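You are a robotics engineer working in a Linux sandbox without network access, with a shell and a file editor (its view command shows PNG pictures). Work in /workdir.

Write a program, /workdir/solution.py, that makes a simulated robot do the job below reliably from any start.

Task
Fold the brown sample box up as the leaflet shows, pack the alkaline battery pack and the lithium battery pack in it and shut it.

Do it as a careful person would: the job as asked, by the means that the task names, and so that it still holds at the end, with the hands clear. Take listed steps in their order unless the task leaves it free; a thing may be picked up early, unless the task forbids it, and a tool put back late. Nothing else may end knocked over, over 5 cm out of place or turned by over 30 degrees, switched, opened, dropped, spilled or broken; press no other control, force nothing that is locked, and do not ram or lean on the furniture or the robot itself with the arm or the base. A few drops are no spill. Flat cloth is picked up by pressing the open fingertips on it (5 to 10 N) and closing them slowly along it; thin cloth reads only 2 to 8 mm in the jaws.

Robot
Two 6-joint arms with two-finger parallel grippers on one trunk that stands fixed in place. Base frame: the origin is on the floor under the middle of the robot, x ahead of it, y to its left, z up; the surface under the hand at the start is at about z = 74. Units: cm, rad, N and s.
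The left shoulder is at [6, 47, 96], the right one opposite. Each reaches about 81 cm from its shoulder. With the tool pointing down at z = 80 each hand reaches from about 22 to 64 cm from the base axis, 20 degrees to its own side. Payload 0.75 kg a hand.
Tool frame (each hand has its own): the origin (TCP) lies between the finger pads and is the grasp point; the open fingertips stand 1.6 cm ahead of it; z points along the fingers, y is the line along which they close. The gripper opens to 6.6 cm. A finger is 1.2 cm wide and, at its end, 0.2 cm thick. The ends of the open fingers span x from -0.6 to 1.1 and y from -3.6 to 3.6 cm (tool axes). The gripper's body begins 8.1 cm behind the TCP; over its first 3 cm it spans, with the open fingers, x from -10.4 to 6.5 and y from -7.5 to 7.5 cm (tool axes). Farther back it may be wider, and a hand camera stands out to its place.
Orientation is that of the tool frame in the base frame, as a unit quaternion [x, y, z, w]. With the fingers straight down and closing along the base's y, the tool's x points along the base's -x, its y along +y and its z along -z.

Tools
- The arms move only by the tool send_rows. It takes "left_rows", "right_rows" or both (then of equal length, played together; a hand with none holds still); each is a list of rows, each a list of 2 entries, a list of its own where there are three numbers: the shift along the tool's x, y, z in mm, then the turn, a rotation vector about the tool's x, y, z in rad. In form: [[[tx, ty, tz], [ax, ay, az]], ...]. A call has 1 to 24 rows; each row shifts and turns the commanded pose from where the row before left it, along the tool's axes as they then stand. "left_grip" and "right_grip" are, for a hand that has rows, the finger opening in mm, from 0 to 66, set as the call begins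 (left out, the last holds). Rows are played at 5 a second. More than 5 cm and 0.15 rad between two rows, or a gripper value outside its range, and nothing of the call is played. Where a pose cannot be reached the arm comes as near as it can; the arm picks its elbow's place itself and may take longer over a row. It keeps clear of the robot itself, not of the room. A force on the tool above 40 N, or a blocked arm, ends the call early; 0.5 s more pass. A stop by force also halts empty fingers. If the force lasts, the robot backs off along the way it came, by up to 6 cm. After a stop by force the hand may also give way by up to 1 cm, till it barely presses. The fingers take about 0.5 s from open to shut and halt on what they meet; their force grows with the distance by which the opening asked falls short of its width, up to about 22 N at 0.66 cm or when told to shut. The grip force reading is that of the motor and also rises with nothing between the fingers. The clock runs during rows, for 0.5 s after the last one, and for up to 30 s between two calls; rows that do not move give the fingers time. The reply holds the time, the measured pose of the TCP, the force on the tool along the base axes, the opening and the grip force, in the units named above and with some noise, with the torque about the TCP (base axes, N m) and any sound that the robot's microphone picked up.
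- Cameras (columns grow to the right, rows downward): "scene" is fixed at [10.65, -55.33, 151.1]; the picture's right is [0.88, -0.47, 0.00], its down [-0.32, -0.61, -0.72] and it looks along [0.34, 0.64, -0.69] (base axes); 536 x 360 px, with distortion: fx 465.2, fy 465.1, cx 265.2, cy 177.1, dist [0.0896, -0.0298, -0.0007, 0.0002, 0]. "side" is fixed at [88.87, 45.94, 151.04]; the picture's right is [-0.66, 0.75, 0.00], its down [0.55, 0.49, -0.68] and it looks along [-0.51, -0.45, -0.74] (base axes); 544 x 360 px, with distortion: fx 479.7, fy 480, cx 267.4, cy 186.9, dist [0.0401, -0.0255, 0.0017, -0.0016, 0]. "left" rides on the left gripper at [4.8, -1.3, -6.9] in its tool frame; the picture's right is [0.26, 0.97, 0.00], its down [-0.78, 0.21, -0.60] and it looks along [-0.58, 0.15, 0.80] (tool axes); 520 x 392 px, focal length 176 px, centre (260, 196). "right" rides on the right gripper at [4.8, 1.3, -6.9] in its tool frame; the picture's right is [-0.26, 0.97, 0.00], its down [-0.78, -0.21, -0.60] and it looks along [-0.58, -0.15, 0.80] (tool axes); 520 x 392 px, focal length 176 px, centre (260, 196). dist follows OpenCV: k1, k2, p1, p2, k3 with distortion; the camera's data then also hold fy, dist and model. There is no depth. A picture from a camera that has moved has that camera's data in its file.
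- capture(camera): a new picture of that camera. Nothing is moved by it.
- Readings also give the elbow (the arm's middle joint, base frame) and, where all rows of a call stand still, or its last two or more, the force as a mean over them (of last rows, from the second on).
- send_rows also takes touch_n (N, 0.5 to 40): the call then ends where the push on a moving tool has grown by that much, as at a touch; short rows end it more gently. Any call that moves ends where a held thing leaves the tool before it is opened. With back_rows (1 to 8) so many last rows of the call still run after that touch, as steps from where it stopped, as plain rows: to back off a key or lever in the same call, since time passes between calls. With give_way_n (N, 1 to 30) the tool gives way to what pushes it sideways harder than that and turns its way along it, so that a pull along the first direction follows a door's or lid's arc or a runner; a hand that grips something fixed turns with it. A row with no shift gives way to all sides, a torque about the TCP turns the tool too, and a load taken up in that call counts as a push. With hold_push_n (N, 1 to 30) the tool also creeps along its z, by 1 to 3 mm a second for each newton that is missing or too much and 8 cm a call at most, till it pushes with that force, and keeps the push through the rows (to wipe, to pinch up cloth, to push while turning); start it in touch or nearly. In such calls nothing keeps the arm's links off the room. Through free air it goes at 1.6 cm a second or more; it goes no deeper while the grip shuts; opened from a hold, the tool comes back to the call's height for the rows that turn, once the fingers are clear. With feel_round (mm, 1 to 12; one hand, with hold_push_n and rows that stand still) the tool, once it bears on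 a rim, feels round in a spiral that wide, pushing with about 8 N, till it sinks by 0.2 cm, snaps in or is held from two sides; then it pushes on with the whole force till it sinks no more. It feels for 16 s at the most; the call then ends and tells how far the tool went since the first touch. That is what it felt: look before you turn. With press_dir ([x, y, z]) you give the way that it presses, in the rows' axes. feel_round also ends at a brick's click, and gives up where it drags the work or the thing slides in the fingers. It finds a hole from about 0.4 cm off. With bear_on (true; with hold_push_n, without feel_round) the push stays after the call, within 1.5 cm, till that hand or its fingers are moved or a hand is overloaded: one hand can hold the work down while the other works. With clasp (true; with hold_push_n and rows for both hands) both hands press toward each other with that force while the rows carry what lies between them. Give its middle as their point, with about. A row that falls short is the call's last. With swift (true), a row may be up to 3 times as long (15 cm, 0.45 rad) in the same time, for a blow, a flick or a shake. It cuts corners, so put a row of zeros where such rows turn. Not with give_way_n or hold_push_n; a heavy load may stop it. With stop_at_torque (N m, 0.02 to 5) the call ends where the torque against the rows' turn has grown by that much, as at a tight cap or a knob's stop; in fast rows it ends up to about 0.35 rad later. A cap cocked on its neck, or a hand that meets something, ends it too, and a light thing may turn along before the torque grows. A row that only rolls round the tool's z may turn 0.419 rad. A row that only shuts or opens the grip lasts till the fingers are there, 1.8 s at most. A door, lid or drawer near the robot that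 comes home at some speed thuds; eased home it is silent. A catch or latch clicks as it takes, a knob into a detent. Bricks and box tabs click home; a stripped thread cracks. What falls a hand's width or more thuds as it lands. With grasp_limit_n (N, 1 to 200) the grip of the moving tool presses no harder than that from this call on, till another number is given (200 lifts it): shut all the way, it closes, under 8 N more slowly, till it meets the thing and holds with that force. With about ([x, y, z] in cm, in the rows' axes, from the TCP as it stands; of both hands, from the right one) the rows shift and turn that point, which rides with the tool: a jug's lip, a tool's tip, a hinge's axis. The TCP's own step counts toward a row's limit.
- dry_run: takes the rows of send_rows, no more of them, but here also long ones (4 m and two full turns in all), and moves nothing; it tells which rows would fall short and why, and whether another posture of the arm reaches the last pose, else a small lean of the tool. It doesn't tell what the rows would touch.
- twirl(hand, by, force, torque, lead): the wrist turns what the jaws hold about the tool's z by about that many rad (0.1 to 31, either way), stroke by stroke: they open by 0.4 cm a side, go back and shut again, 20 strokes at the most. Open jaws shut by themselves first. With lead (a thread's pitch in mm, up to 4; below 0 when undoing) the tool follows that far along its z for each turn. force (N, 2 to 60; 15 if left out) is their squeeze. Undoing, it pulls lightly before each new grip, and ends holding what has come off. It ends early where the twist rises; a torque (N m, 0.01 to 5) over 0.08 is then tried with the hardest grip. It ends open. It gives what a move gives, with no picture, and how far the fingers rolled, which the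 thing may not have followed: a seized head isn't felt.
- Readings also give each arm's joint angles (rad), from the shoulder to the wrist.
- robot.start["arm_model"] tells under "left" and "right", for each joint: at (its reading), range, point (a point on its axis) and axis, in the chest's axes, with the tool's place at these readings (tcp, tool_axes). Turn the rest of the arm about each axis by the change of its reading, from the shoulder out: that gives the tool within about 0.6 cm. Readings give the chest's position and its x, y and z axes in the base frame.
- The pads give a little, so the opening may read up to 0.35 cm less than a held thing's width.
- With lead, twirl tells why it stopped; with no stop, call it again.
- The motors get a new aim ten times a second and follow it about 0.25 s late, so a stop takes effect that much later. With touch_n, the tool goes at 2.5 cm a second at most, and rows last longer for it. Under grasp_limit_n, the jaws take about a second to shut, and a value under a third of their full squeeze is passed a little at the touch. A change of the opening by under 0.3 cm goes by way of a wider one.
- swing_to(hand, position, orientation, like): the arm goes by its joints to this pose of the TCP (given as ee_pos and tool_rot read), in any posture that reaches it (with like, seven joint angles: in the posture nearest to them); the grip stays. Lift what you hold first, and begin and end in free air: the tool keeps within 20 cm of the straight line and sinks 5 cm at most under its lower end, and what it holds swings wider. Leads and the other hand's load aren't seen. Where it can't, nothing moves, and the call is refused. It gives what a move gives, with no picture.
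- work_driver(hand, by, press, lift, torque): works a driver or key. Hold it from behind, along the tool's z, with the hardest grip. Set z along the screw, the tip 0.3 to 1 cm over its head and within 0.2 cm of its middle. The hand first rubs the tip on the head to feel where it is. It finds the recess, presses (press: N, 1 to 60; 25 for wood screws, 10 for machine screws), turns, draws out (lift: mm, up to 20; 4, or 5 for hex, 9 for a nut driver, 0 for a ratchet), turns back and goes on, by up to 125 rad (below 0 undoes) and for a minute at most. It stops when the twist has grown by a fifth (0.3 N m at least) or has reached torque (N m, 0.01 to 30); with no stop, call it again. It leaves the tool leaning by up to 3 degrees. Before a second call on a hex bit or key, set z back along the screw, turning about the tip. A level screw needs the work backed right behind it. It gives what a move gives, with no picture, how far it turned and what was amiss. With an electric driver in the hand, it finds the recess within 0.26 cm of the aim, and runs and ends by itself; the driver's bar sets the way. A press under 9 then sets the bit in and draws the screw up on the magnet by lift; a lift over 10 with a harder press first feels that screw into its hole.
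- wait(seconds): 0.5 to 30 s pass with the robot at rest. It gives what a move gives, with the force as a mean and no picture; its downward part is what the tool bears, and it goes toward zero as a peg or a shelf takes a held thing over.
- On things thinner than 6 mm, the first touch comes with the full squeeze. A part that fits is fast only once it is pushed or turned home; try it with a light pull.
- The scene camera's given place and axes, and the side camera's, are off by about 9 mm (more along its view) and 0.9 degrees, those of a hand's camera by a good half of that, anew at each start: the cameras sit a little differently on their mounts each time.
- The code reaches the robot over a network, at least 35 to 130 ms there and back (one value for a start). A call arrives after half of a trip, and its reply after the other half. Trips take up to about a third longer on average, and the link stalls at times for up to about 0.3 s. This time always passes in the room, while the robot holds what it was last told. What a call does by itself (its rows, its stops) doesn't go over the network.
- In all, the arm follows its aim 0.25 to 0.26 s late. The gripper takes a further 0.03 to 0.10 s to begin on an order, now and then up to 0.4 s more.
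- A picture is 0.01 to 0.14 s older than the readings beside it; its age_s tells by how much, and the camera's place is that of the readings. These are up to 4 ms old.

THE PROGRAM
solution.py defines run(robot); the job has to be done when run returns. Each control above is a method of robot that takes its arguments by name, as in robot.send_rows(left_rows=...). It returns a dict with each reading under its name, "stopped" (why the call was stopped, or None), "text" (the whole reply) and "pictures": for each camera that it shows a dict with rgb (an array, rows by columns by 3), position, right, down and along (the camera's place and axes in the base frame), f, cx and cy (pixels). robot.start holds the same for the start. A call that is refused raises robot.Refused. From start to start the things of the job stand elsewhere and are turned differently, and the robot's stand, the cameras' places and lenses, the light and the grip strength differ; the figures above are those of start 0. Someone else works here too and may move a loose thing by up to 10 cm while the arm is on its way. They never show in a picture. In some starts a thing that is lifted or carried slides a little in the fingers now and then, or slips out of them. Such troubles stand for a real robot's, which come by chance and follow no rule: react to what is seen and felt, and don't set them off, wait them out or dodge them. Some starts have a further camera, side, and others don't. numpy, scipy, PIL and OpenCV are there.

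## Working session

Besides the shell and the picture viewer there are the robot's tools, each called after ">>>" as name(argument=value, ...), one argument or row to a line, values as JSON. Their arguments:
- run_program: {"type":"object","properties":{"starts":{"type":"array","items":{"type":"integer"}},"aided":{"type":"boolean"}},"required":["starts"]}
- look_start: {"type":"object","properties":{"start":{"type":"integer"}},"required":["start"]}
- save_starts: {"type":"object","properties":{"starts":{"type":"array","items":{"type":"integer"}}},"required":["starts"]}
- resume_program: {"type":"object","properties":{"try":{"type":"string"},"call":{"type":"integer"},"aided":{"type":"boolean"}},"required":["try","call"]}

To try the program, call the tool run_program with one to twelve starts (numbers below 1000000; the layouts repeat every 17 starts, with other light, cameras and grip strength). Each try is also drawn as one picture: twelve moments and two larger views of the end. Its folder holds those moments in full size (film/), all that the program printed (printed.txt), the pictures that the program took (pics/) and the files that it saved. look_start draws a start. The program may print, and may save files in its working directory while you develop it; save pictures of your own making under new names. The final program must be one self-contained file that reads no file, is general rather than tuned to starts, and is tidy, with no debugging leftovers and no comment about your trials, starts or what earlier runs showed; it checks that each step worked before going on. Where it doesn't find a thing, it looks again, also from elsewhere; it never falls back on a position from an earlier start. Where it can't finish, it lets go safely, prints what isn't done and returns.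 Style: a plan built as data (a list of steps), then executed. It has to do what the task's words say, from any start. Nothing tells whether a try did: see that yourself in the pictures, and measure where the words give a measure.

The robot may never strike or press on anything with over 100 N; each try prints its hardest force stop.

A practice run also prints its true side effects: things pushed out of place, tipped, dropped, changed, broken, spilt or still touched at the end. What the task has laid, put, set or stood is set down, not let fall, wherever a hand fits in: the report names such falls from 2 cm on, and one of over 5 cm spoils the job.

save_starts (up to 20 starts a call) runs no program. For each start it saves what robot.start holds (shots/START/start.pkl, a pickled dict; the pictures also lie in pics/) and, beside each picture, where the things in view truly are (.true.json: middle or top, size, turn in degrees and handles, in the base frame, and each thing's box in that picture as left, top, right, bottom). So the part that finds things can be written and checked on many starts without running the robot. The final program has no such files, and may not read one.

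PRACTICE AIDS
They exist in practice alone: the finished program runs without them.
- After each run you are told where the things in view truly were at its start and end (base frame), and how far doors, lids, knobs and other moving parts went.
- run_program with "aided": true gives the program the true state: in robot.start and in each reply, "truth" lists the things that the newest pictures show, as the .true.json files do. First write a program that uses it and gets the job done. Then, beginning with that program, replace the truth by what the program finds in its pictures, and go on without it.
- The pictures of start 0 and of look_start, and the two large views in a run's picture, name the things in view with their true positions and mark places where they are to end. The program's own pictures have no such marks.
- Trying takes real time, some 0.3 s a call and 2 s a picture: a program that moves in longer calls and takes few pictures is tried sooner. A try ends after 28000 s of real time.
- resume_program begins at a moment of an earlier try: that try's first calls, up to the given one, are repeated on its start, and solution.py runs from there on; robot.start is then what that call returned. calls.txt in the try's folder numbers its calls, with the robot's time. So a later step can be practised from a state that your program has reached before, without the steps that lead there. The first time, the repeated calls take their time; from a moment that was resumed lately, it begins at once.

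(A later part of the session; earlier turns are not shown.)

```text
truly, parts that move: brown sample box lid flap turns from 90 (shut) to 0 (open) degrees: 0 at the start, -40.6 to 106.2 on the way, 85 at the end; brown sample box right lid wing turns from 90 (shut) to 0 (open) degrees: 0 at the start, 0 to 150.8 on the way, 88.8 at the end; brown sample box lid turns from 90 (shut) to 0 (open) degrees: -0 at the start, -11 to 94.6 on the way, 94.6 at the end; brown sample box left lid wing turns from 90 (shut) to 0 (open) degrees: 0 at the start, -3.1 to 148.3 on the way, 87.5 at the end; brown sample box back wall turns from 90 (shut) to 0 (open) degrees: -0 at the start, -0.9 to 90.7 on the way, 87.9 at the end; brown sample box right back ear turns from 90 (shut) to 0 (open) degrees: 0 at the start, -73.5 to 155.2 on the way, 89.3 at the end; brown sample box left side turns from 90 (shut) to 0 (open) degrees: 0 at the start, 0 to 151 on the way, 89.6 at the end; brown sample box front wall turns from 90 (shut) to 0 (open) degrees: -0 at the start, -0.1 to 90.7 on the way, 89.2 at the end
The box is folded, packed and shut.

start 133: the program ran to its end; ended at 1163 s after 550 calls; force stops 0; side effects: none; picture: runs/062_start133/film.png
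truly, at the start (base frame, cm): brown sample box middle [43.9, -6.1, 74.1], turned -163.0 degrees; alkaline battery pack middle [42.9, 31.2, 74.9], turned -132.0 degrees; brown sample box inside top [43.9, -6.2, 74.3], turned -163.0 degrees; lithium battery pack middle [38.2, 16.3, 74.9], turned -77.0 degrees; brown sample box right side middle [34.3, -9.1, 74.1], turned to 0.0 degrees (shut 90.0, open 0.0); brown sample box right back ear middle [37.2, -18.1, 74.1], turned to 0.0 degrees (shut 90.0, open 0.0); brown sample box right front ear middle [31.5, 0.1, 74.1], turned to 0.0 degrees (shut 90.0, open 0.0); brown sample box back wall middle [46.7, -15.1, 74.1], turned to -0.0 degrees (shut 90.0, open 0.0); brown sample box front wall middle [41.0, 3.0, 74.1], turned to -0.0 degrees (shut 90.0, open 0.0); brown sample box wall top middle [40.4, 5.1, 74.1], turned to 0.0 degrees (shut 90.0, open 0.0); brown sample box inner wall middle [39.7, 7.2, 74.1], turned to 0.0 degrees (shut 90.0, open 0.0); brown sample box right lid wing middle [40.9, -26.7, 74.1], turned to 0.0 degrees (shut 90.0, open 0.0); yellow t-shirt middle [66.5, 42.0, 75.1], its own corners (two of the hem, then the upper outer ends) [[78.5, 44.4, 75.3], [78.3, 37.8, 74.9], [69.7, 35.0, 74.9], [69.8, 49.2, 75.1]], the middle of its top edge [79.0, 42.2, 74.8], 27% lying open; brown sample box left front ear middle [50.5, 6.1, 74.1], turned to 0.0 degrees (shut 90.0, open 0.0); brown sample box left side middle [53.4, -3.0, 74.1], turned to 0.0 degrees (shut 90.0, open 0.0); brown sample box lid middle [49.4, -23.7, 74.1], turned to -0.0 degrees (shut 90.0, open 0.0)
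truly, at the end (base frame, cm): brown sample box middle [37.2, 0.7, 74.1], turned -179.0 degrees; alkaline battery pack middle [34.1, 0.3, 75.2], turned 91.0 degrees; brown sample box inside top [37.2, 0.5, 74.3], turned -179.0 degrees; brown sample box wall top middle [37.1, 8.1, 77.8], turned to 91.0 degrees (shut 90.0, open 0.0); brown sample box front wall middle [37.1, 8.4, 76.0], turned to 89.2 degrees (shut 90.0, open 0.0); brown sample box inner wall middle [37.1, 7.7, 76.0], turned to 87.9 degrees (shut 90.0, open 0.0); brown sample box lid flap middle [37.1, 7.3, 75.8], turned to 84.8 degrees (shut 90.0, open 0.0); brown sample box back wall middle [37.4, -7.0, 76.0], turned to 87.8 degrees (shut 90.0, open 0.0); brown sample box right front ear middle [31.2, 7.9, 76.0], turned to 89.5 degrees (shut 90.0, open 0.0); brown sample box right back ear middle [31.3, -6.7, 76.0], turned to 90.1 degrees (shut 90.0, open 0.0); brown sample box left back ear middle [43.4, -6.5, 76.0], turned to 89.3 degrees (shut 90.0, open 0.0); brown sample box lid middle [37.2, 0.1, 77.5], turned to 94.8 degrees (shut 90.0, open 0.0); brown sample box left side middle [45.4, 0.9, 76.0], turned to 89.4 degrees (shut 90.0, open 0.0); brown sample box left lid wing middle [45.0, 0.4, 76.1], turned to 88.5 degrees (shut 90.0, open 0.0); brown sample box right side middle [29.1, 0.6, 76.0], turned to 89.8 degrees (shut 90.0, open 0.0); brown sample box right lid wing middle [29.5, 0.1, 76.1], turned to 88.0 degrees (shut 90.0, open 0.0)
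truly, parts that move: brown sample box right side turns from 90 (shut) to 0 (open) degrees: 0 at the start, 0 to 158.7 on the way, 89.8 at the end; brown sample box right back ear turns from 90 (shut) to 0 (open) degrees: 0 at the start, -72.7 to 154.8 on the way, 90.1 at the end; brown sample box right front ear turns from 90 (shut) to 0 (open) degrees: 0 at the start, -72.7 to 157 on the way, 89.5 at the end; brown sample box back wall turns from 90 (shut) to 0 (open) degrees: -0 at the start, -0.8 to 90.7 on the way, 87.8 at the end; brown sample box front wall turns from 90 (shut) to 0 (open) degrees: -0 at the start, -0.2 to 90.7 on the way, 89.2 at the end; brown sample box wall top turns from 90 (shut) to 0 (open) degrees: 0 at the start, 0 to 98.7 on the way, 91 at the end; brown sample box inner wall turns from 90 (shut) to 0 (open) degrees: 0 at the start, 0 to 112 on the way, 87.9 at the end; brown sample box right lid wing turns from 90 (shut) to 0 (open) degrees: 0 at the start, 0 to 148.9 on the way, 88 at the end
move the packs out of the way: a move was stopped: stopped in row 9 (left hand): the held thing left the tool; the commanded pose is now the measured one
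The box is folded, packed and shut.

start 134: the program ran to its end; ended at 1149 s after 562 calls; force stops 0; side effects: none; picture: runs/062_start134/film.png
truly, at the start (base frame, cm): brown sample box middle [38.3, -17.6, 74.1], turned 148.0 degrees; alkaline battery pack middle [33.0, 15.2, 74.9], turned 9.0 degrees; brown sample box inside top [38.2, -17.7, 74.3], turned 148.0 degrees; lithium battery pack middle [49.3, 1.0, 74.9], turned 5.0 degrees; brown sample box right front ear middle [34.9, -4.1, 74.1], turned to 0.0 degrees (shut 90.0, open 0.0); brown sample box inner wall middle [45.6, -5.8, 74.1], turned to 0.0 degrees (shut 90.0, open 0.0); brown sample box wall top middle [44.5, -7.6, 74.1], turned to 0.0 degrees (shut 90.0, open 0.0); brown sample box back wall middle [33.2, -25.7, 74.1], turned to -0.0 degrees (shut 90.0, open 0.0); brown sample box front wall middle [43.3, -9.5, 74.1], turned to -0.0 degrees (shut 90.0, open 0.0); brown sample box left back ear middle [41.7, -30.9, 74.1], turned to 0.0 degrees (shut 90.0, open 0.0); brown sample box right side middle [29.8, -12.3, 74.1], turned to 0.0 degrees (shut 90.0, open 0.0); brown sample box right back ear middle [24.8, -20.3, 74.1], turned to 0.0 degrees (shut 90.0, open 0.0); brown sample box lid middle [28.4, -33.3, 74.1], turned to -0.0 degrees (shut 90.0, open 0.0); brown sample box left side middle [46.8, -22.9, 74.1], turned to 0.0 degrees (shut 90.0, open 0.0); brown sample box left lid wing middle [36.0, -38.3, 74.1], turned to 0.0 degrees (shut 90.0, open 0.0); brown sample box right lid wing middle [20.6, -28.7, 74.1], turned to 0.0 degrees (shut 90.0, open 0.0)
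truly, at the end (base frame, cm): brown sample box middle [38.1, 2.7, 74.1], turned -178.0 degrees; alkaline battery pack middle [34.7, 2.3, 75.2], turned -87.0 degrees; brown sample box inside top [38.1, 2.5, 74.3], turned -178.0 degrees; lithium battery pack middle [41.3, 1.9, 75.2], turned 94.0 degrees; brown sample box wall top middle [37.8, 10.0, 77.8], turned to 92.4 degrees (shut 90.0, open 0.0); brown sample box front wall middle [37.8, 10.3, 76.0], turned to 89.2 degrees (shut 90.0, open 0.0); brown sample box inner wall middle [37.8, 9.6, 76.0], turned to 86.5 degrees (shut 90.0, open 0.0); brown sample box lid flap middle [37.9, 9.2, 75.8], turned to 83.5 degrees (shut 90.0, open 0.0); brown sample box back wall middle [38.4, -5.1, 76.0], turned to 86.6 degrees (shut 90.0, open 0.0); brown sample box right back ear middle [32.4, -4.9, 76.0], turned to 90.1 degrees (shut 90.0, open 0.0); brown sample box left back ear middle [44.4, -4.4, 76.0], turned to 89.2 degrees (shut 90.0, open 0.0); brown sample box lid middle [38.1, 1.9, 77.5], turned to 95.7 degrees (shut 90.0, open 0.0); brown sample box right side middle [30.0, 2.3, 76.0], turned to 89.9 degrees (shut 90.0, open 0.0); brown sample box left side middle [46.3, 3.0, 76.0], turned to 89.5 degrees (shut 90.0, open 0.0); brown sample box right lid wing middle [30.4, 1.8, 76.2], turned to 88.2 degrees (shut 90.0, open 0.0); brown sample box left lid wing middle [45.9, 2.4, 76.2], turned to 88.4 degrees (shut 90.0, open 0.0)
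truly, parts that move: brown sample box right front ear turns from 90 (shut) to 0 (open) degrees: 0 at the start, -62.5 to 155.3 on the way, 89.5 at the end; brown sample box inner wall turns from 90 (shut) to 0 (open) degrees: 0 at the start, 0 to 110.3 on the way, 86.5 at the end; brown sample box wall top turns from 90 (shut) to 0 (open) degrees: 0 at the start, 0 to 98.4 on the way, 92.4 at the end; brown sample box back wall turns from 90 (shut) to 0 (open) degrees: -0 at the start, -0.1 to 90.7 on the way, 86.6 at the end; brown sample box front wall turns from 90 (shut) to 0 (open) degrees: -0 at the start, -0.2 to 90.7 on the way, 89.2 at the end; brown sample box left back ear turns from 90 (shut) to 0 (open) degrees: 0 at the start, -33.9 to 152.4 on the way, 89.2 at the end; brown sample box right side turns from 90 (shut) to 0 (open) degrees: 0 at the start, 0 to 155.6 on the way, 89.9 at the end; brown sample box right back ear turns from 90 (shut) to 0 (open) degrees: 0 at the start, -62.5 to 155.4 on the way, 90.1 at the end
The box is folded, packed and shut.

start 135: the program ran to its end; ended at 1198 s after 574 calls; force stops 0; side effects: none; picture: runs/062_start135/film.png
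truly, at the start (base frame, cm): brown sample box middle [29.9, -16.1, 74.1], turned -156.0 degrees; alkaline battery pack middle [30.7, 16.3, 74.9], turned 172.0 degrees; brown sample box inside top [30.0, -16.2, 74.3], turned -156.0 degrees; lithium battery pack middle [50.9, 7.9, 74.9], turned 136.0 degrees; brown sample box left front ear middle [35.2, -3.3, 74.1], turned to 0.0 degrees (shut 90.0, open 0.0); brown sample box inner wall middle [24.3, -3.4, 74.1], turned to 0.0 degrees (shut 90.0, open 0.0); brown sample box wall top middle [25.2, -5.4, 74.1], turned to 0.0 degrees (shut 90.0, open 0.0); brown sample box front wall middle [26.0, -7.4, 74.1], turned to -0.0 degrees (shut 90.0, open 0.0); brown sample box left side middle [39.1, -12.0, 74.1], turned to 0.0 degrees (shut 90.0, open 0.0); brown sample box back wall middle [33.8, -24.8, 74.1], turned to -0.0 degrees (shut 90.0, open 0.0); brown sample box left back ear middle [42.9, -20.7, 74.1], turned to 0.0 degrees (shut 90.0, open 0.0); brown sample box right side middle [20.7, -20.1, 74.1], turned to 0.0 degrees (shut 90.0, open 0.0); brown sample box right back ear middle [24.6, -28.8, 74.1], turned to 0.0 degrees (shut 90.0, open 0.0); box leaflet middle [59.6, -20.6, 87.3], turned -91.0 degrees; brown sample box right front ear middle [16.9, -11.4, 74.1], turned to 0.0 degrees (shut 90.0, open 0.0); brown sample box lid middle [37.4, -33.0, 74.1], turned to -0.0 degrees (shut 90.0, open 0.0)
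truly, at the end (base frame, cm): brown sample box middle [38.4, 2.0, 74.1], turned 177.0 degrees; alkaline battery pack middle [34.9, 1.4, 75.2], turned 88.0 degrees; brown sample box inside top [38.4, 1.8, 74.3], turned 177.0 degrees; lithium battery pack middle [41.8, 1.4, 75.2], turned -92.0 degrees; brown sample box wall top middle [38.8, 9.4, 77.8], turned to 90.2 degrees (shut 90.0, open 0.0); brown sample box front wall middle [38.8, 9.7, 76.0], turned to 89.2 degrees (shut 90.0, open 0.0); brown sample box inner wall middle [38.8, 9.0, 76.0], turned to 88.7 degrees (shut 90.0, open 0.0); brown sample box lid flap middle [38.7, 8.5, 75.8], turned to 83.6 degrees (shut 90.0, open 0.0); brown sample box left front ear middle [44.7, 9.1, 76.0], turned to 89.4 degrees (shut 90.0, open 0.0); brown sample box right front ear middle [32.9, 9.6, 76.0], turned to 89.5 degrees (shut 90.0, open 0.0); brown sample box back wall middle [38.1, -5.7, 76.0], turned to 86.8 degrees (shut 90.0, open 0.0); brown sample box left back ear middle [44.1, -5.6, 76.0], turned to 89.2 degrees (shut 90.0, open 0.0); brown sample box lid middle [38.4, 1.3, 77.5], turned to 95.7 degrees (shut 90.0, open 0.0); brown sample box left side middle [46.6, 1.6, 76.0], turned to 89.5 degrees (shut 90.0, open 0.0); brown sample box left lid wing middle [46.1, 1.1, 76.1], turned to 88.5 degrees (shut 90.0, open 0.0); brown sample box right side middle [30.3, 2.4, 76.0], turned to 89.8 degrees (shut 90.0, open 0.0)
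truly, parts that move: brown sample box left front ear turns from 90 (shut) to 0 (open) degrees: 0 at the start, -72.3 to 159.5 on the way, 89.4 at the end; brown sample box inner wall turns from 90 (shut) to 0 (open) degrees: 0 at the start, 0 to 106.7 on the way, 88.7 at the end; brown sample box wall top turns from 90 (shut) to 0 (open) degrees: 0 at the start, -0.1 to 98.5 on the way, 90.2 at the end; brown sample box front wall turns from 90 (shut) to 0 (open) degrees: -0 at the start, -0.2 to 90.8 on the way, 89.2 at the end; brown sample box left side turns from 90 (shut) to 0 (open) degrees: 0 at the start, -0.3 to 158.7 on the way, 89.5 at the end; brown sample box back wall turns from 90 (shut) to 0 (open) degrees: -0 at the start, -0.1 to 90.8 on the way, 86.8 at the end; brown sample box left back ear turns from 90 (shut) to 0 (open) degrees: 0 at the start, -72.2 to 158 on the way, 89.2 at the end; brown sample box right side turns from 90 (shut) to 0 (open) degrees: 0 at the start, 0 to 158.4 on the way, 89.8 at the end
The box is folded, packed and shut.

start 146: the program ran to its end; ended at 1165 s after 568 calls; force stops 0; side effects: none; picture: runs/062_start146/film.png
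truly, at the start (base frame, cm): brown sample box middle [47.3, -8.8, 74.1], turned 168.0 degrees; alkaline battery pack middle [44.6, 17.8, 74.9], turned 105.0 degrees; brown sample box inside top [47.2, -9.0, 74.3], turned 168.0 degrees; lithium battery pack middle [58.3, 11.2, 74.9], turned -176.0 degrees; brown sample box right back ear middle [35.6, -16.0, 74.1], turned to 0.0 degrees (shut 90.0, open 0.0); brown sample box right side middle [37.5, -6.7, 74.1], turned to 0.0 degrees (shut 90.0, open 0.0); brown sample box back wall middle [45.3, -18.1, 74.1], turned to -0.0 degrees (shut 90.0, open 0.0); brown sample box right lid wing middle [34.5, -25.3, 74.1], turned to 0.0 degrees (shut 90.0, open 0.0); brown sample box right front ear middle [39.5, 2.7, 74.1], turned to 0.0 degrees (shut 90.0, open 0.0); brown sample box lid middle [43.5, -26.9, 74.1], turned to -0.0 degrees (shut 90.0, open 0.0); brown sample box front wall middle [49.2, 0.5, 74.1], turned to -0.0 degrees (shut 90.0, open 0.0); brown sample box wall top middle [49.7, 2.7, 74.1], turned to 0.0 degrees (shut 90.0, open 0.0); brown sample box inner wall middle [50.1, 4.8, 74.1], turned to 0.0 degrees (shut 90.0, open 0.0); brown sample box left back ear middle [55.1, -20.1, 74.1], turned to 0.0 degrees (shut 90.0, open 0.0); brown sample box left side middle [57.1, -10.8, 74.1], turned to 0.0 degrees (shut 90.0, open 0.0); brown sample box lid flap middle [41.7, -35.3, 74.1], turned to 0.0 degrees (shut 90.0, open 0.0)
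truly, at the end (base frame, cm): brown sample box middle [37.1, 1.8, 74.1], turned -177.0 degrees; alkaline battery pack middle [33.9, 1.0, 75.2], turned 96.0 degrees; brown sample box inside top [37.1, 1.7, 74.3], turned -177.0 degrees; lithium battery pack middle [40.3, 1.6, 75.2], turned 94.0 degrees; brown sample box wall top middle [36.7, 9.2, 77.8], turned to 91.1 degrees (shut 90.0, open 0.0); brown sample box front wall middle [36.7, 9.5, 76.0], turned to 89.2 degrees (shut 90.0, open 0.0); brown sample box inner wall middle [36.7, 8.8, 76.0], turned to 87.8 degrees (shut 90.0, open 0.0); brown sample box back wall middle [37.5, -6.0, 76.0], turned to 86.2 degrees (shut 90.0, open 0.0); brown sample box lid flap middle [36.7, 8.3, 75.8], turned to 82.6 degrees (shut 90.0, open 0.0); brown sample box right back ear middle [31.5, -5.9, 76.0], turned to 89.2 degrees (shut 90.0, open 0.0); brown sample box left back ear middle [43.5, -5.2, 76.0], turned to 89.2 degrees (shut 90.0, open 0.0); brown sample box lid middle [37.1, 1.1, 77.5], turned to 96.4 degrees (shut 90.0, open 0.0); brown sample box left side middle [45.2, 2.3, 76.0], turned to 90.1 degrees (shut 90.0, open 0.0); brown sample box left lid wing middle [44.9, 1.7, 76.1], turned to 88.0 degrees (shut 90.0, open 0.0); brown sample box right side middle [29.0, 1.4, 76.0], turned to 89.7 degrees (shut 90.0, open 0.0); brown sample box right lid wing middle [29.4, 0.8, 76.1], turned to 88.0 degrees (shut 90.0, open 0.0)
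truly, parts that move: brown sample box right back ear turns from 90 (shut) to 0 (open) degrees: 0 at the start, -60.4 to 152.6 on the way, 89.2 at the end; brown sample box right side turns from 90 (shut) to 0 (open) degrees: 0 at the start, 0 to 155 on the way, 89.7 at the end; brown sample box back wall turns from 90 (shut) to 0 (open) degrees: -0 at the start, -0.9 to 90.7 on the way, 86.2 at the end; brown sample box right lid wing turns from 90 (shut) to 0 (open) degrees: 0 at the start, 0 to 149.4 on the way, 88 at the end; brown sample box right front ear turns from 90 (shut) to 0 (open) degrees: 0 at the start, -60.5 to 153.6 on the way, 89.5 at the end; brown sample box lid turns from 90 (shut) to 0 (open) degrees: -0 at the start, -10.7 to 96.6 on the way, 96.4 at the end; brown sample box front wall turns from 90 (shut) to 0 (open) degrees: -0 at the start, -0.1 to 90.8 on the way, 89.2 at the end; brown sample box wall top turns from 90 (shut) to 0 (open) degrees: 0 at the start, 0 to 98.9 on the way, 91.1 at the end
The box is folded, packed and shut.

start 120: the program ran to its end; ended at 1172 s after 568 calls; force stops 0; side effects: none; picture: runs/062_start120/film.png
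truly, at the start (base frame, cm): brown sample box middle [39.4, -12.5, 74.1], turned 158.0 degrees; alkaline battery pack middle [33.2, 9.8, 74.9], turned 153.0 degrees; brown sample box inside top [39.4, -12.7, 74.3], turned 158.0 degrees; lithium battery pack middle [45.1, 14.9, 74.9], turned -114.0 degrees; brown sample box right back ear middle [26.6, -17.6, 74.1], turned to 0.0 degrees (shut 90.0, open 0.0); brown sample box back wall middle [35.9, -21.4, 74.1], turned to -0.0 degrees (shut 90.0, open 0.0); brown sample box right front ear middle [33.7, 0.1, 74.1], turned to 0.0 degrees (shut 90.0, open 0.0); brown sample box right side middle [30.1, -8.8, 74.1], turned to 0.0 degrees (shut 90.0, open 0.0); brown sample box right lid wing middle [24.0, -26.6, 74.1], turned to 0.0 degrees (shut 90.0, open 0.0); brown sample box lid middle [32.6, -29.7, 74.1], turned to 0.0 degrees (shut 90.0, open 0.0); brown sample box left back ear middle [45.2, -25.0, 74.1], turned to 0.0 degrees (shut 90.0, open 0.0); brown sample box inner wall middle [44.5, 0.4, 74.1], turned to 0.0 degrees (shut 90.0, open 0.0); brown sample box wall top middle [43.7, -1.6, 74.1], turned to 0.0 degrees (shut 90.0, open 0.0); brown sample box left side middle [48.7, -16.2, 74.1], turned to 0.0 degrees (shut 90.0, open 0.0); brown sample box left lid wing middle [40.9, -33.3, 74.1], turned to 0.0 degrees (shut 90.0, open 0.0); brown sample box front wall middle [42.9, -3.6, 74.1], turned to -0.0 degrees (shut 90.0, open 0.0)
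truly, at the end (base frame, cm): brown sample box middle [37.7, 1.4, 74.1], turned -176.0 degrees; alkaline battery pack middle [34.5, 0.9, 75.2], turned 94.0 degrees; brown sample box inside top [37.7, 1.2, 74.3], turned -176.0 degrees; lithium battery pack middle [40.9, 1.0, 75.2], turned 93.0 degrees; brown sample box wall top middle [37.2, 8.7, 77.8], turned to 91.7 degrees (shut 90.0, open 0.0); brown sample box front wall middle [37.2, 9.0, 76.0], turned to 89.2 degrees (shut 90.0, open 0.0); brown sample box inner wall middle [37.3, 8.3, 76.0], turned to 87.2 degrees (shut 90.0, open 0.0); brown sample box lid flap middle [37.3, 7.9, 75.7], turned to 84.5 degrees (shut 90.0, open 0.0); brown sample box left front ear middle [43.1, 9.1, 76.0], turned to 89.4 degrees (shut 90.0, open 0.0); brown sample box right front ear middle [31.3, 8.3, 76.0], turned to 89.4 degrees (shut 90.0, open 0.0); brown sample box back wall middle [38.2, -6.4, 76.0], turned to 87.6 degrees (shut 90.0, open 0.0); brown sample box right back ear middle [32.1, -6.4, 76.0], turned to 89.3 degrees (shut 90.0, open 0.0); brown sample box left back ear middle [44.2, -5.6, 76.0], turned to 89.3 degrees (shut 90.0, open 0.0); brown sample box lid middle [37.7, 0.7, 77.5], turned to 95.0 degrees (shut 90.0, open 0.0); brown sample box left side middle [45.8, 1.9, 76.0], turned to 89.5 degrees (shut 90.0, open 0.0); brown sample box right side middle [29.5, 0.8, 76.0], turned to 89.5 degrees (shut 90.0, open 0.0)
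truly, parts that move: brown sample box right back ear turns from 90 (shut) to 0 (open) degrees: 0 at the start, -51.3 to 151.3 on the way, 89.3 at the end; brown sample box back wall turns from 90 (shut) to 0 (open) degrees: -0 at the start, -0.1 to 90.7 on the way, 87.6 at the end; brown sample box right front ear turns from 90 (shut) to 0 (open) degrees: 0 at the start, -51.4 to 151.2 on the way, 89.4 at the end; brown sample box right side turns from 90 (shut) to 0 (open) degrees: 0 at the start, 0 to 152.4 on the way, 89.5 at the end; brown sample box right lid wing turns from 90 (shut) to 0 (open) degrees: 0 at the start, 0 to 148.1 on the way, 87.4 at the end; brown sample box lid turns from 90 (shut) to 0 (open) degrees: 0 at the start, -12.8 to 95 on the way, 95 at the end; brown sample box left back ear turns from 90 (shut) to 0 (open) degrees: 0 at the start, -27.9 to 152.3 on the way, 89.3 at the end; brown sample box inner wall turns from 90 (shut) to 0 (open) degrees: 0 at the start, 0 to 107.4 on the way, 87.2 at the end
The box is folded, packed and shut.

start 122: the program ran to its end; ended at 1166 s after 553 calls; force stops 0; side effects: none; picture: runs/062_start122/film.png
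truly, at the start (base frame, cm): brown sample box middle [41.1, -12.1, 74.1], turned 157.0 degrees; alkaline battery pack middle [34.0, 20.0, 74.9], turned 176.0 degrees; brown sample box inside top [41.1, -12.3, 74.3], turned 157.0 degrees; lithium battery pack middle [51.3, 19.6, 74.9], turned 74.0 degrees; brown sample box back wall middle [37.4, -20.9, 74.1], turned to -0.0 degrees (shut 90.0, open 0.0); brown sample box right back ear middle [28.3, -17.0, 74.1], turned to 0.0 degrees (shut 90.0, open 0.0); brown sample box lid middle [34.0, -29.2, 74.1], turned to -0.0 degrees (shut 90.0, open 0.0); brown sample box left back ear middle [46.7, -24.7, 74.1], turned to 0.0 degrees (shut 90.0, open 0.0); brown sample box right side middle [31.9, -8.3, 74.1], turned to 0.0 degrees (shut 90.0, open 0.0); brown sample box right lid wing middle [25.5, -26.0, 74.1], turned to 0.0 degrees (shut 90.0, open 0.0); brown sample box left side middle [50.4, -16.0, 74.1], turned to 0.0 degrees (shut 90.0, open 0.0); brown sample box left lid wing middle [42.2, -33.0, 74.1], turned to 0.0 degrees (shut 90.0, open 0.0); brown sample box front wall middle [44.8, -3.3, 74.1], turned to -0.0 degrees (shut 90.0, open 0.0); brown sample box lid flap middle [30.7, -37.1, 74.1], turned to 0.0 degrees (shut 90.0, open 0.0); brown sample box right front ear middle [35.6, 0.6, 74.1], turned to 0.0 degrees (shut 90.0, open 0.0); brown sample box wall top middle [45.6, -1.3, 74.1], turned to 0.0 degrees (shut 90.0, open 0.0)
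truly, at the end (base frame, cm): brown sample box middle [36.9, 2.8, 74.1], turned -178.0 degrees; alkaline battery pack middle [33.5, 2.4, 75.2], turned 92.0 degrees; brown sample box inside top [36.9, 2.6, 74.3], turned -178.0 degrees; lithium battery pack middle [40.0, 2.5, 75.2], turned -88.0 degrees; brown sample box wall top middle [36.7, 10.2, 77.8], turned to 92.2 degrees (shut 90.0, open 0.0); brown sample box front wall middle [36.7, 10.5, 76.0], turned to 89.2 degrees (shut 90.0, open 0.0); brown sample box inner wall middle [36.7, 9.8, 76.0], turned to 86.7 degrees (shut 90.0, open 0.0); brown sample box lid flap middle [36.7, 9.4, 75.7], turned to 85.7 degrees (shut 90.0, open 0.0); brown sample box back wall middle [37.2, -4.9, 76.0], turned to 88.5 degrees (shut 90.0, open 0.0); brown sample box left back ear middle [43.2, -4.2, 76.0], turned to 92.8 degrees (shut 90.0, open 0.0); brown sample box lid middle [37.0, 2.2, 77.5], turned to 94.2 degrees (shut 90.0, open 0.0); brown sample box left side middle [45.1, 3.1, 76.0], turned to 89.5 degrees (shut 90.0, open 0.0); brown sample box right side middle [28.8, 2.6, 76.0], turned to 89.4 degrees (shut 90.0, open 0.0); brown sample box left lid wing middle [44.7, 2.6, 76.1], turned to 87.5 degrees (shut 90.0, open 0.0); brown sample box right lid wing middle [29.2, 2.2, 76.1], turned to 87.8 degrees (shut 90.0, open 0.0); box leaflet middle [65.1, -9.2, 87.3], turned -92.0 degrees
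truly, parts that move: brown sample box back wall turns from 90 (shut) to 0 (open) degrees: -0 at the start, -0.1 to 90.8 on the way, 88.5 at the end; brown sample box right back ear turns from 90 (shut) to 0 (open) degrees: 0 at the start, -54.7 to 150.9 on the way, 89.3 at the end; brown sample box lid turns from 90 (shut) to 0 (open) degrees: -0 at the start, -10.2 to 94.2 on the way, 94.2 at the end; brown sample box left back ear turns from 90 (shut) to 0 (open) degrees: 0 at the start, -32.6 to 163.1 on the way, 92.8 at the end; brown sample box right side turns from 90 (shut) to 0 (open) degrees: 0 at the start, 0 to 153.3 on the way, 89.4 at the end; brown sample box right lid wing turns from 90 (shut) to 0 (open) degrees: 0 at the start, -2.5 to 148.9 on the way, 87.8 at the end; brown sample box left side turns from 90 (shut) to 0 (open) degrees: 0 at the start, 0 to 147.6 on the way, 89.5 at the end; brown sample box left lid wing turns from 90 (shut) to 0 (open) degrees: 0 at the start, 0 to 148.4 on the way, 87.5 at the end
The box is folded, packed and shut.

start 126: the program ran to its end; ended at 1185 s after 582 calls; force stops 0; side effects: none; picture: runs/062_start126/film.png
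truly, at the start (base frame, cm): brown sample box middle [43.5, -12.3, 74.1], turned 151.0 degrees; alkaline battery pack middle [50.0, 11.5, 74.9], turned 168.0 degrees; brown sample box inside top [43.4, -12.4, 74.3], turned 151.0 degrees; lithium battery pack middle [53.3, 21.8, 74.9], turned -24.0 degrees; brown sample box right back ear middle [30.2, -15.8, 74.1], turned to 0.0 degrees (shut 90.0, open 0.0); brown sample box right side middle [34.7, -7.5, 74.1], turned to 0.0 degrees (shut 90.0, open 0.0); brown sample box back wall middle [38.9, -20.6, 74.1], turned to -0.0 degrees (shut 90.0, open 0.0); brown sample box right lid wing middle [26.5, -24.4, 74.1], turned to 0.0 degrees (shut 90.0, open 0.0); brown sample box right front ear middle [39.3, 0.9, 74.1], turned to 0.0 degrees (shut 90.0, open 0.0); brown sample box lid middle [34.6, -28.5, 74.1], turned to -0.0 degrees (shut 90.0, open 0.0); brown sample box front wall middle [48.0, -3.9, 74.1], turned to -0.0 degrees (shut 90.0, open 0.0); brown sample box wall top middle [49.1, -2.0, 74.1], turned to 0.0 degrees (shut 90.0, open 0.0); brown sample box left back ear middle [47.7, -25.3, 74.1], turned to 0.0 degrees (shut 90.0, open 0.0); brown sample box left side middle [52.3, -17.1, 74.1], turned to 0.0 degrees (shut 90.0, open 0.0); brown sample box inner wall middle [50.1, -0.1, 74.1], turned to 0.0 degrees (shut 90.0, open 0.0); brown sample box left lid wing middle [42.5, -33.1, 74.1], turned to 0.0 degrees (shut 90.0, open 0.0)
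truly, at the end (base frame, cm): brown sample box middle [38.1, 3.9, 74.1], turned -173.0 degrees; alkaline battery pack middle [34.9, 3.1, 75.2], turned 96.0 degrees; brown sample box inside top [38.1, 3.8, 74.3], turned -173.0 degrees; lithium battery pack middle [41.4, 4.0, 75.2], turned -84.0 degrees; brown sample box wall top middle [37.2, 11.2, 77.8], turned to 92.1 degrees (shut 90.0, open 0.0); brown sample box front wall middle [37.2, 11.6, 76.0], turned to 89.2 degrees (shut 90.0, open 0.0); brown sample box inner wall middle [37.3, 10.8, 76.0], turned to 86.9 degrees (shut 90.0, open 0.0); brown sample box lid flap middle [37.3, 10.5, 75.7], turned to 86.4 degrees (shut 90.0, open 0.0); brown sample box back wall middle [39.0, -3.7, 76.0], turned to 89.2 degrees (shut 90.0, open 0.0); brown sample box right back ear middle [32.9, -4.0, 76.0], turned to 90.3 degrees (shut 90.0, open 0.0); brown sample box left back ear middle [44.9, -2.7, 76.0], turned to 89.4 degrees (shut 90.0, open 0.0); brown sample box lid middle [38.2, 3.4, 77.5], turned to 93.5 degrees (shut 90.0, open 0.0); brown sample box right side middle [30.0, 3.0, 76.0], turned to 90.2 degrees (shut 90.0, open 0.0); brown sample box right lid wing middle [30.4, 2.7, 76.1], turned to 87.9 degrees (shut 90.0, open 0.0); brown sample box left side middle [46.2, 4.9, 76.0], turned to 89.3 degrees (shut 90.0, open 0.0); brown sample box left lid wing middle [45.8, 4.5, 76.1], turned to 88.0 degrees (shut 90.0, open 0.0)
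truly, parts that move: brown sample box right back ear turns from 90 (shut) to 0 (open) degrees: 0 at the start, -71.3 to 155.8 on the way, 90.3 at the end; brown sample box right side turns from 90 (shut) to 0 (open) degrees: 0 at the start, 0 to 158.3 on the way, 90.2 at the end; brown sample box back wall turns from 90 (shut) to 0 (open) degrees: -0 at the start, -0.1 to 90.7 on the way, 89.2 at the end; brown sample box right lid wing turns from 90 (shut) to 0 (open) degrees: 0 at the start, 0 to 149 on the way, 87.9 at the end; brown sample box right front ear turns from 90 (shut) to 0 (open) degrees: 0 at the start, -71.3 to 155 on the way, 89.5 at the end; brown sample box lid turns from 90 (shut) to 0 (open) degrees: -0 at the start, -12 to 93.5 on the way, 93.5 at the end; brown sample box front wall turns from 90 (shut) to 0 (open) degrees: -0 at the start, -0.1 to 90.8 on the way, 89.2 at the end; brown sample box wall top turns from 90 (shut) to 0 (open) degrees: 0 at the start, 0 to 98.5 on the way, 92.1 at the end
The box is folded, packed and shut.

start 128: the program ran to its end; ended at 1229 s after 601 calls; force stops 0; side effects: none; picture: runs/062_start128/film.png
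truly, at the start (base frame, cm): brown sample box middle [43.9, -8.9, 74.1], turned 159.0 degrees; alkaline battery pack middle [45.5, 14.6, 74.9], turned -46.0 degrees; brown sample box inside top [43.8, -9.0, 74.3], turned 159.0 degrees; lithium battery pack middle [58.8, 21.3, 74.9], turned 162.0 degrees; brown sample box right back ear middle [31.2, -14.2, 74.1], turned to 0.0 degrees (shut 90.0, open 0.0); brown sample box right lid wing middle [28.7, -23.2, 74.1], turned to 0.0 degrees (shut 90.0, open 0.0); brown sample box back wall middle [40.5, -17.8, 74.1], turned to -0.0 degrees (shut 90.0, open 0.0); brown sample box right side middle [34.5, -5.3, 74.1], turned to 0.0 degrees (shut 90.0, open 0.0); brown sample box lid middle [37.3, -26.2, 74.1], turned to -0.0 degrees (shut 90.0, open 0.0); brown sample box left back ear middle [49.9, -21.2, 74.1], turned to 0.0 degrees (shut 90.0, open 0.0); brown sample box lid flap middle [34.3, -34.2, 74.1], turned to 0.0 degrees (shut 90.0, open 0.0); brown sample box left lid wing middle [45.7, -29.7, 74.1], turned to 0.0 degrees (shut 90.0, open 0.0); brown sample box right front ear middle [37.9, 3.6, 74.1], turned to 0.0 degrees (shut 90.0, open 0.0); brown sample box left side middle [53.2, -12.4, 74.1], turned to 0.0 degrees (shut 90.0, open 0.0); brown sample box front wall middle [47.2, 0.0, 74.1], turned to -0.0 degrees (shut 90.0, open 0.0); brown sample box wall top middle [48.0, 2.1, 74.1], turned to 0.0 degrees (shut 90.0, open 0.0)
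truly, at the end (base frame, cm): brown sample box middle [37.8, 3.8, 74.1], turned -176.0 degrees; alkaline battery pack middle [34.1, 3.1, 75.2], turned -86.0 degrees; brown sample box inside top [37.8, 3.7, 74.3], turned -176.0 degrees; lithium battery pack middle [40.8, 3.7, 75.2], turned 93.0 degrees; brown sample box wall top middle [37.3, 11.2, 77.8], turned to 91.0 degrees (shut 90.0, open 0.0); brown sample box front wall middle [37.3, 11.5, 76.0], turned to 89.2 degrees (shut 90.0, open 0.0); brown sample box inner wall middle [37.4, 10.8, 76.0], turned to 87.9 degrees (shut 90.0, open 0.0); brown sample box lid flap middle [37.4, 10.4, 75.7], turned to 86.1 degrees (shut 90.0, open 0.0); brown sample box back wall middle [38.3, -3.8, 76.0], turned to 88.8 degrees (shut 90.0, open 0.0); brown sample box right back ear middle [32.3, -3.9, 76.0], turned to 89.4 degrees (shut 90.0, open 0.0); brown sample box left back ear middle [44.3, -3.1, 76.0], turned to 89.4 degrees (shut 90.0, open 0.0); brown sample box lid middle [37.8, 3.3, 77.5], turned to 93.9 degrees (shut 90.0, open 0.0); brown sample box left side middle [46.0, 4.4, 76.0], turned to 89.3 degrees (shut 90.0, open 0.0); brown sample box left lid wing middle [45.6, 3.9, 76.1], turned to 88.2 degrees (shut 90.0, open 0.0); brown sample box right side middle [29.7, 3.3, 76.0], turned to 90.0 degrees (shut 90.0, open 0.0); brown sample box right lid wing middle [30.1, 3.0, 76.1], turned to 88.5 degrees (shut 90.0, open 0.0)
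truly, parts that move: brown sample box right back ear turns from 90 (shut) to 0 (open) degrees: 0 at the start, -47.4 to 153.1 on the way, 89.4 at the end; brown sample box right lid wing turns from 90 (shut) to 0 (open) degrees: 0 at the start, 0 to 150.1 on the way, 88.5 at the end; brown sample box back wall turns from 90 (shut) to 0 (open) degrees: -0 at the start, -0.7 to 90.7 on the way, 88.8 at the end; brown sample box right side turns from 90 (shut) to 0 (open) degrees: 0 at the start, 0 to 151.3 on the way, 90 at the end; brown sample box lid turns from 90 (shut) to 0 (open) degrees: -0 at the start, -11.6 to 93.9 on the way, 93.9 at the end; brown sample box left back ear turns from 90 (shut) to 0 (open) degrees: 0 at the start, -34.6 to 152.7 on the way, 89.4 at the end; brown sample box lid flap turns from 90 (shut) to 0 (open) degrees: 0 at the start, -42.1 to 106.2 on the way, 86.1 at the end; brown sample box left lid wing turns from 90 (shut) to 0 (open) degrees: 0 at the start, 0 to 149.6 on the way, 88.2 at the end
move the packs out of the way: a move was stopped: stopped in row 8 (left hand): the held thing left the tool; the commanded pose is now the measured one
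The box is folded, packed and shut.

start 130: the program ran to its end; ended at 981 s after 462 calls; force stops 2, the hardest at 42 N; side effects: none; picture: runs/062_start130/film.png
truly, at the start (base frame, cm): brown sample box middle [41.4, -7.9, 74.1], turned 146.0 degrees; alkaline battery pack middle [35.6, 21.5, 74.9], turned 10.0 degrees; brown sample box inside top [41.3, -8.1, 74.3], turned 146.0 degrees; lithium battery pack middle [47.3, 12.8, 74.9], turned -179.0 degrees; brown sample box back wall middle [36.0, -15.8, 74.1], turned to -0.0 degrees (shut 90.0, open 0.0); brown sample box left back ear middle [44.3, -21.4, 74.1], turned to 0.0 degrees (shut 90.0, open 0.0); brown sample box lid middle [30.9, -23.2, 74.1], turned to -0.0 degrees (shut 90.0, open 0.0); brown sample box left side middle [49.7, -13.6, 74.1], turned to 0.0 degrees (shut 90.0, open 0.0); brown sample box left lid wing middle [38.3, -28.5, 74.1], turned to 0.0 degrees (shut 90.0, open 0.0); brown sample box right back ear middle [27.9, -10.1, 74.1], turned to 0.0 degrees (shut 90.0, open 0.0); brown sample box right side middle [33.2, -2.2, 74.1], turned to 0.0 degrees (shut 90.0, open 0.0); brown sample box right lid wing middle [23.3, -18.3, 74.1], turned to 0.0 degrees (shut 90.0, open 0.0); brown sample box front wall middle [46.8, -0.1, 74.1], turned to -0.0 degrees (shut 90.0, open 0.0); brown sample box lid flap middle [26.1, -30.2, 74.1], turned to 0.0 degrees (shut 90.0, open 0.0); brown sample box left front ear middle [55.1, -5.7, 74.1], turned to 0.0 degrees (shut 90.0, open 0.0); brown sample box wall top middle [48.1, 1.7, 74.1], turned to 0.0 degrees (shut 90.0, open 0.0)
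truly, at the end (base frame, cm): brown sample box middle [38.7, 4.5, 74.1], turned 179.0 degrees; alkaline battery pack middle [32.6, 38.5, 74.9], turned 1.0 degrees; brown sample box inside top [38.7, 4.3, 74.3], turned 179.0 degrees; lithium battery pack middle [32.9, 30.5, 74.9], turned -179.0 degrees; brown sample box inner wall middle [38.9, 12.7, 78.8], turned to 35.4 degrees (shut 90.0, open 0.0); brown sample box wall top middle [38.9, 14.3, 77.4], turned to 56.8 degrees (shut 90.0, open 0.0); brown sample box front wall middle [38.9, 13.3, 75.6], turned to 52.7 degrees (shut 90.0, open 0.0); brown sample box left front ear middle [44.9, 11.5, 76.2], turned to 92.8 degrees (shut 90.0, open 0.0); brown sample box right front ear middle [32.9, 12.0, 76.1], turned to 89.5 degrees (shut 90.0, open 0.0); brown sample box lid middle [38.2, -14.0, 74.1], turned to -0.0 degrees (shut 90.0, open 0.0); brown sample box lid flap middle [38.0, -22.6, 74.2], turned to 0.1 degrees (shut 90.0, open 0.0); brown sample box left lid wing middle [47.3, -14.5, 74.2], turned to 0.7 degrees (shut 90.0, open 0.0); brown sample box left back ear middle [44.7, -3.0, 76.2], turned to 89.9 degrees (shut 90.0, open 0.0); brown sample box back wall middle [38.4, -5.0, 74.1], turned to 0.0 degrees (shut 90.0, open 0.0); brown sample box right lid wing middle [29.1, -14.1, 74.2], turned to 0.7 degrees (shut 90.0, open 0.0); brown sample box left side middle [47.0, 4.3, 76.0], turned to 84.3 degrees (shut 90.0, open 0.0)
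truly, parts that move: brown sample box back wall turns from 90 (shut) to 0 (open) degrees: -0 at the start, -0.7 to 14.3 on the way, 0 at the end; brown sample box left back ear turns from 90 (shut) to 0 (open) degrees: 0 at the start, -24.4 to 155 on the way, 89.9 at the end; brown sample box lid turns from 90 (shut) to 0 (open) degrees: -0 at the start, -0.6 to 6.2 on the way, -0 at the end; brown sample box left side turns from 90 (shut) to 0 (open) degrees: 0 at the start, 0 to 144.8 on the way, 84.3 at the end; brown sample box left lid wing turns from 90 (shut) to 0 (open) degrees: 0 at the start, 0 to 3.7 on the way, 0.7 at the end; brown sample box right back ear turns from 90 (shut) to 0 (open) degrees: 0 at the start, -57.9 to 153.4 on the way, 86.1 at the end; brown sample box right side turns from 90 (shut) to 0 (open) degrees: 0 at the start, 0 to 154.2 on the way, 88.2 at the end; brown sample box right lid wing turns from 90 (shut) to 0 (open) degrees: 0 at the start, 0 to 4.2 on the way, 0.7 at the end
move the packs out of the way: the red pack has slipped out
roll the inner wall over the ears till its tabs click: a move was stopped: stopped in row 10 (left hand): the force on the tool passed its limit at 42 N (the readings are from after the stop); the commanded pose is now the measured one
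roll the inner wall over the ears till its tabs click: a move was stopped: stopped in row 8 (left hand): the force on the tool passed its limit at 40 N (the readings are from after the stop); the commanded pose is now the measured one
Stopped: 4 attempts were in vain. Not done: roll the inner wall over the ears till its tabs click; lift the lid off the table; fold the back wall up with the lid; press the front wall's roll down square; fold the near wing in; fold the far wing in; fold the flap; pack the alkaline battery pack; pack the lithium battery pack; shut the lid and tuck its flap in; press the lid home.
```

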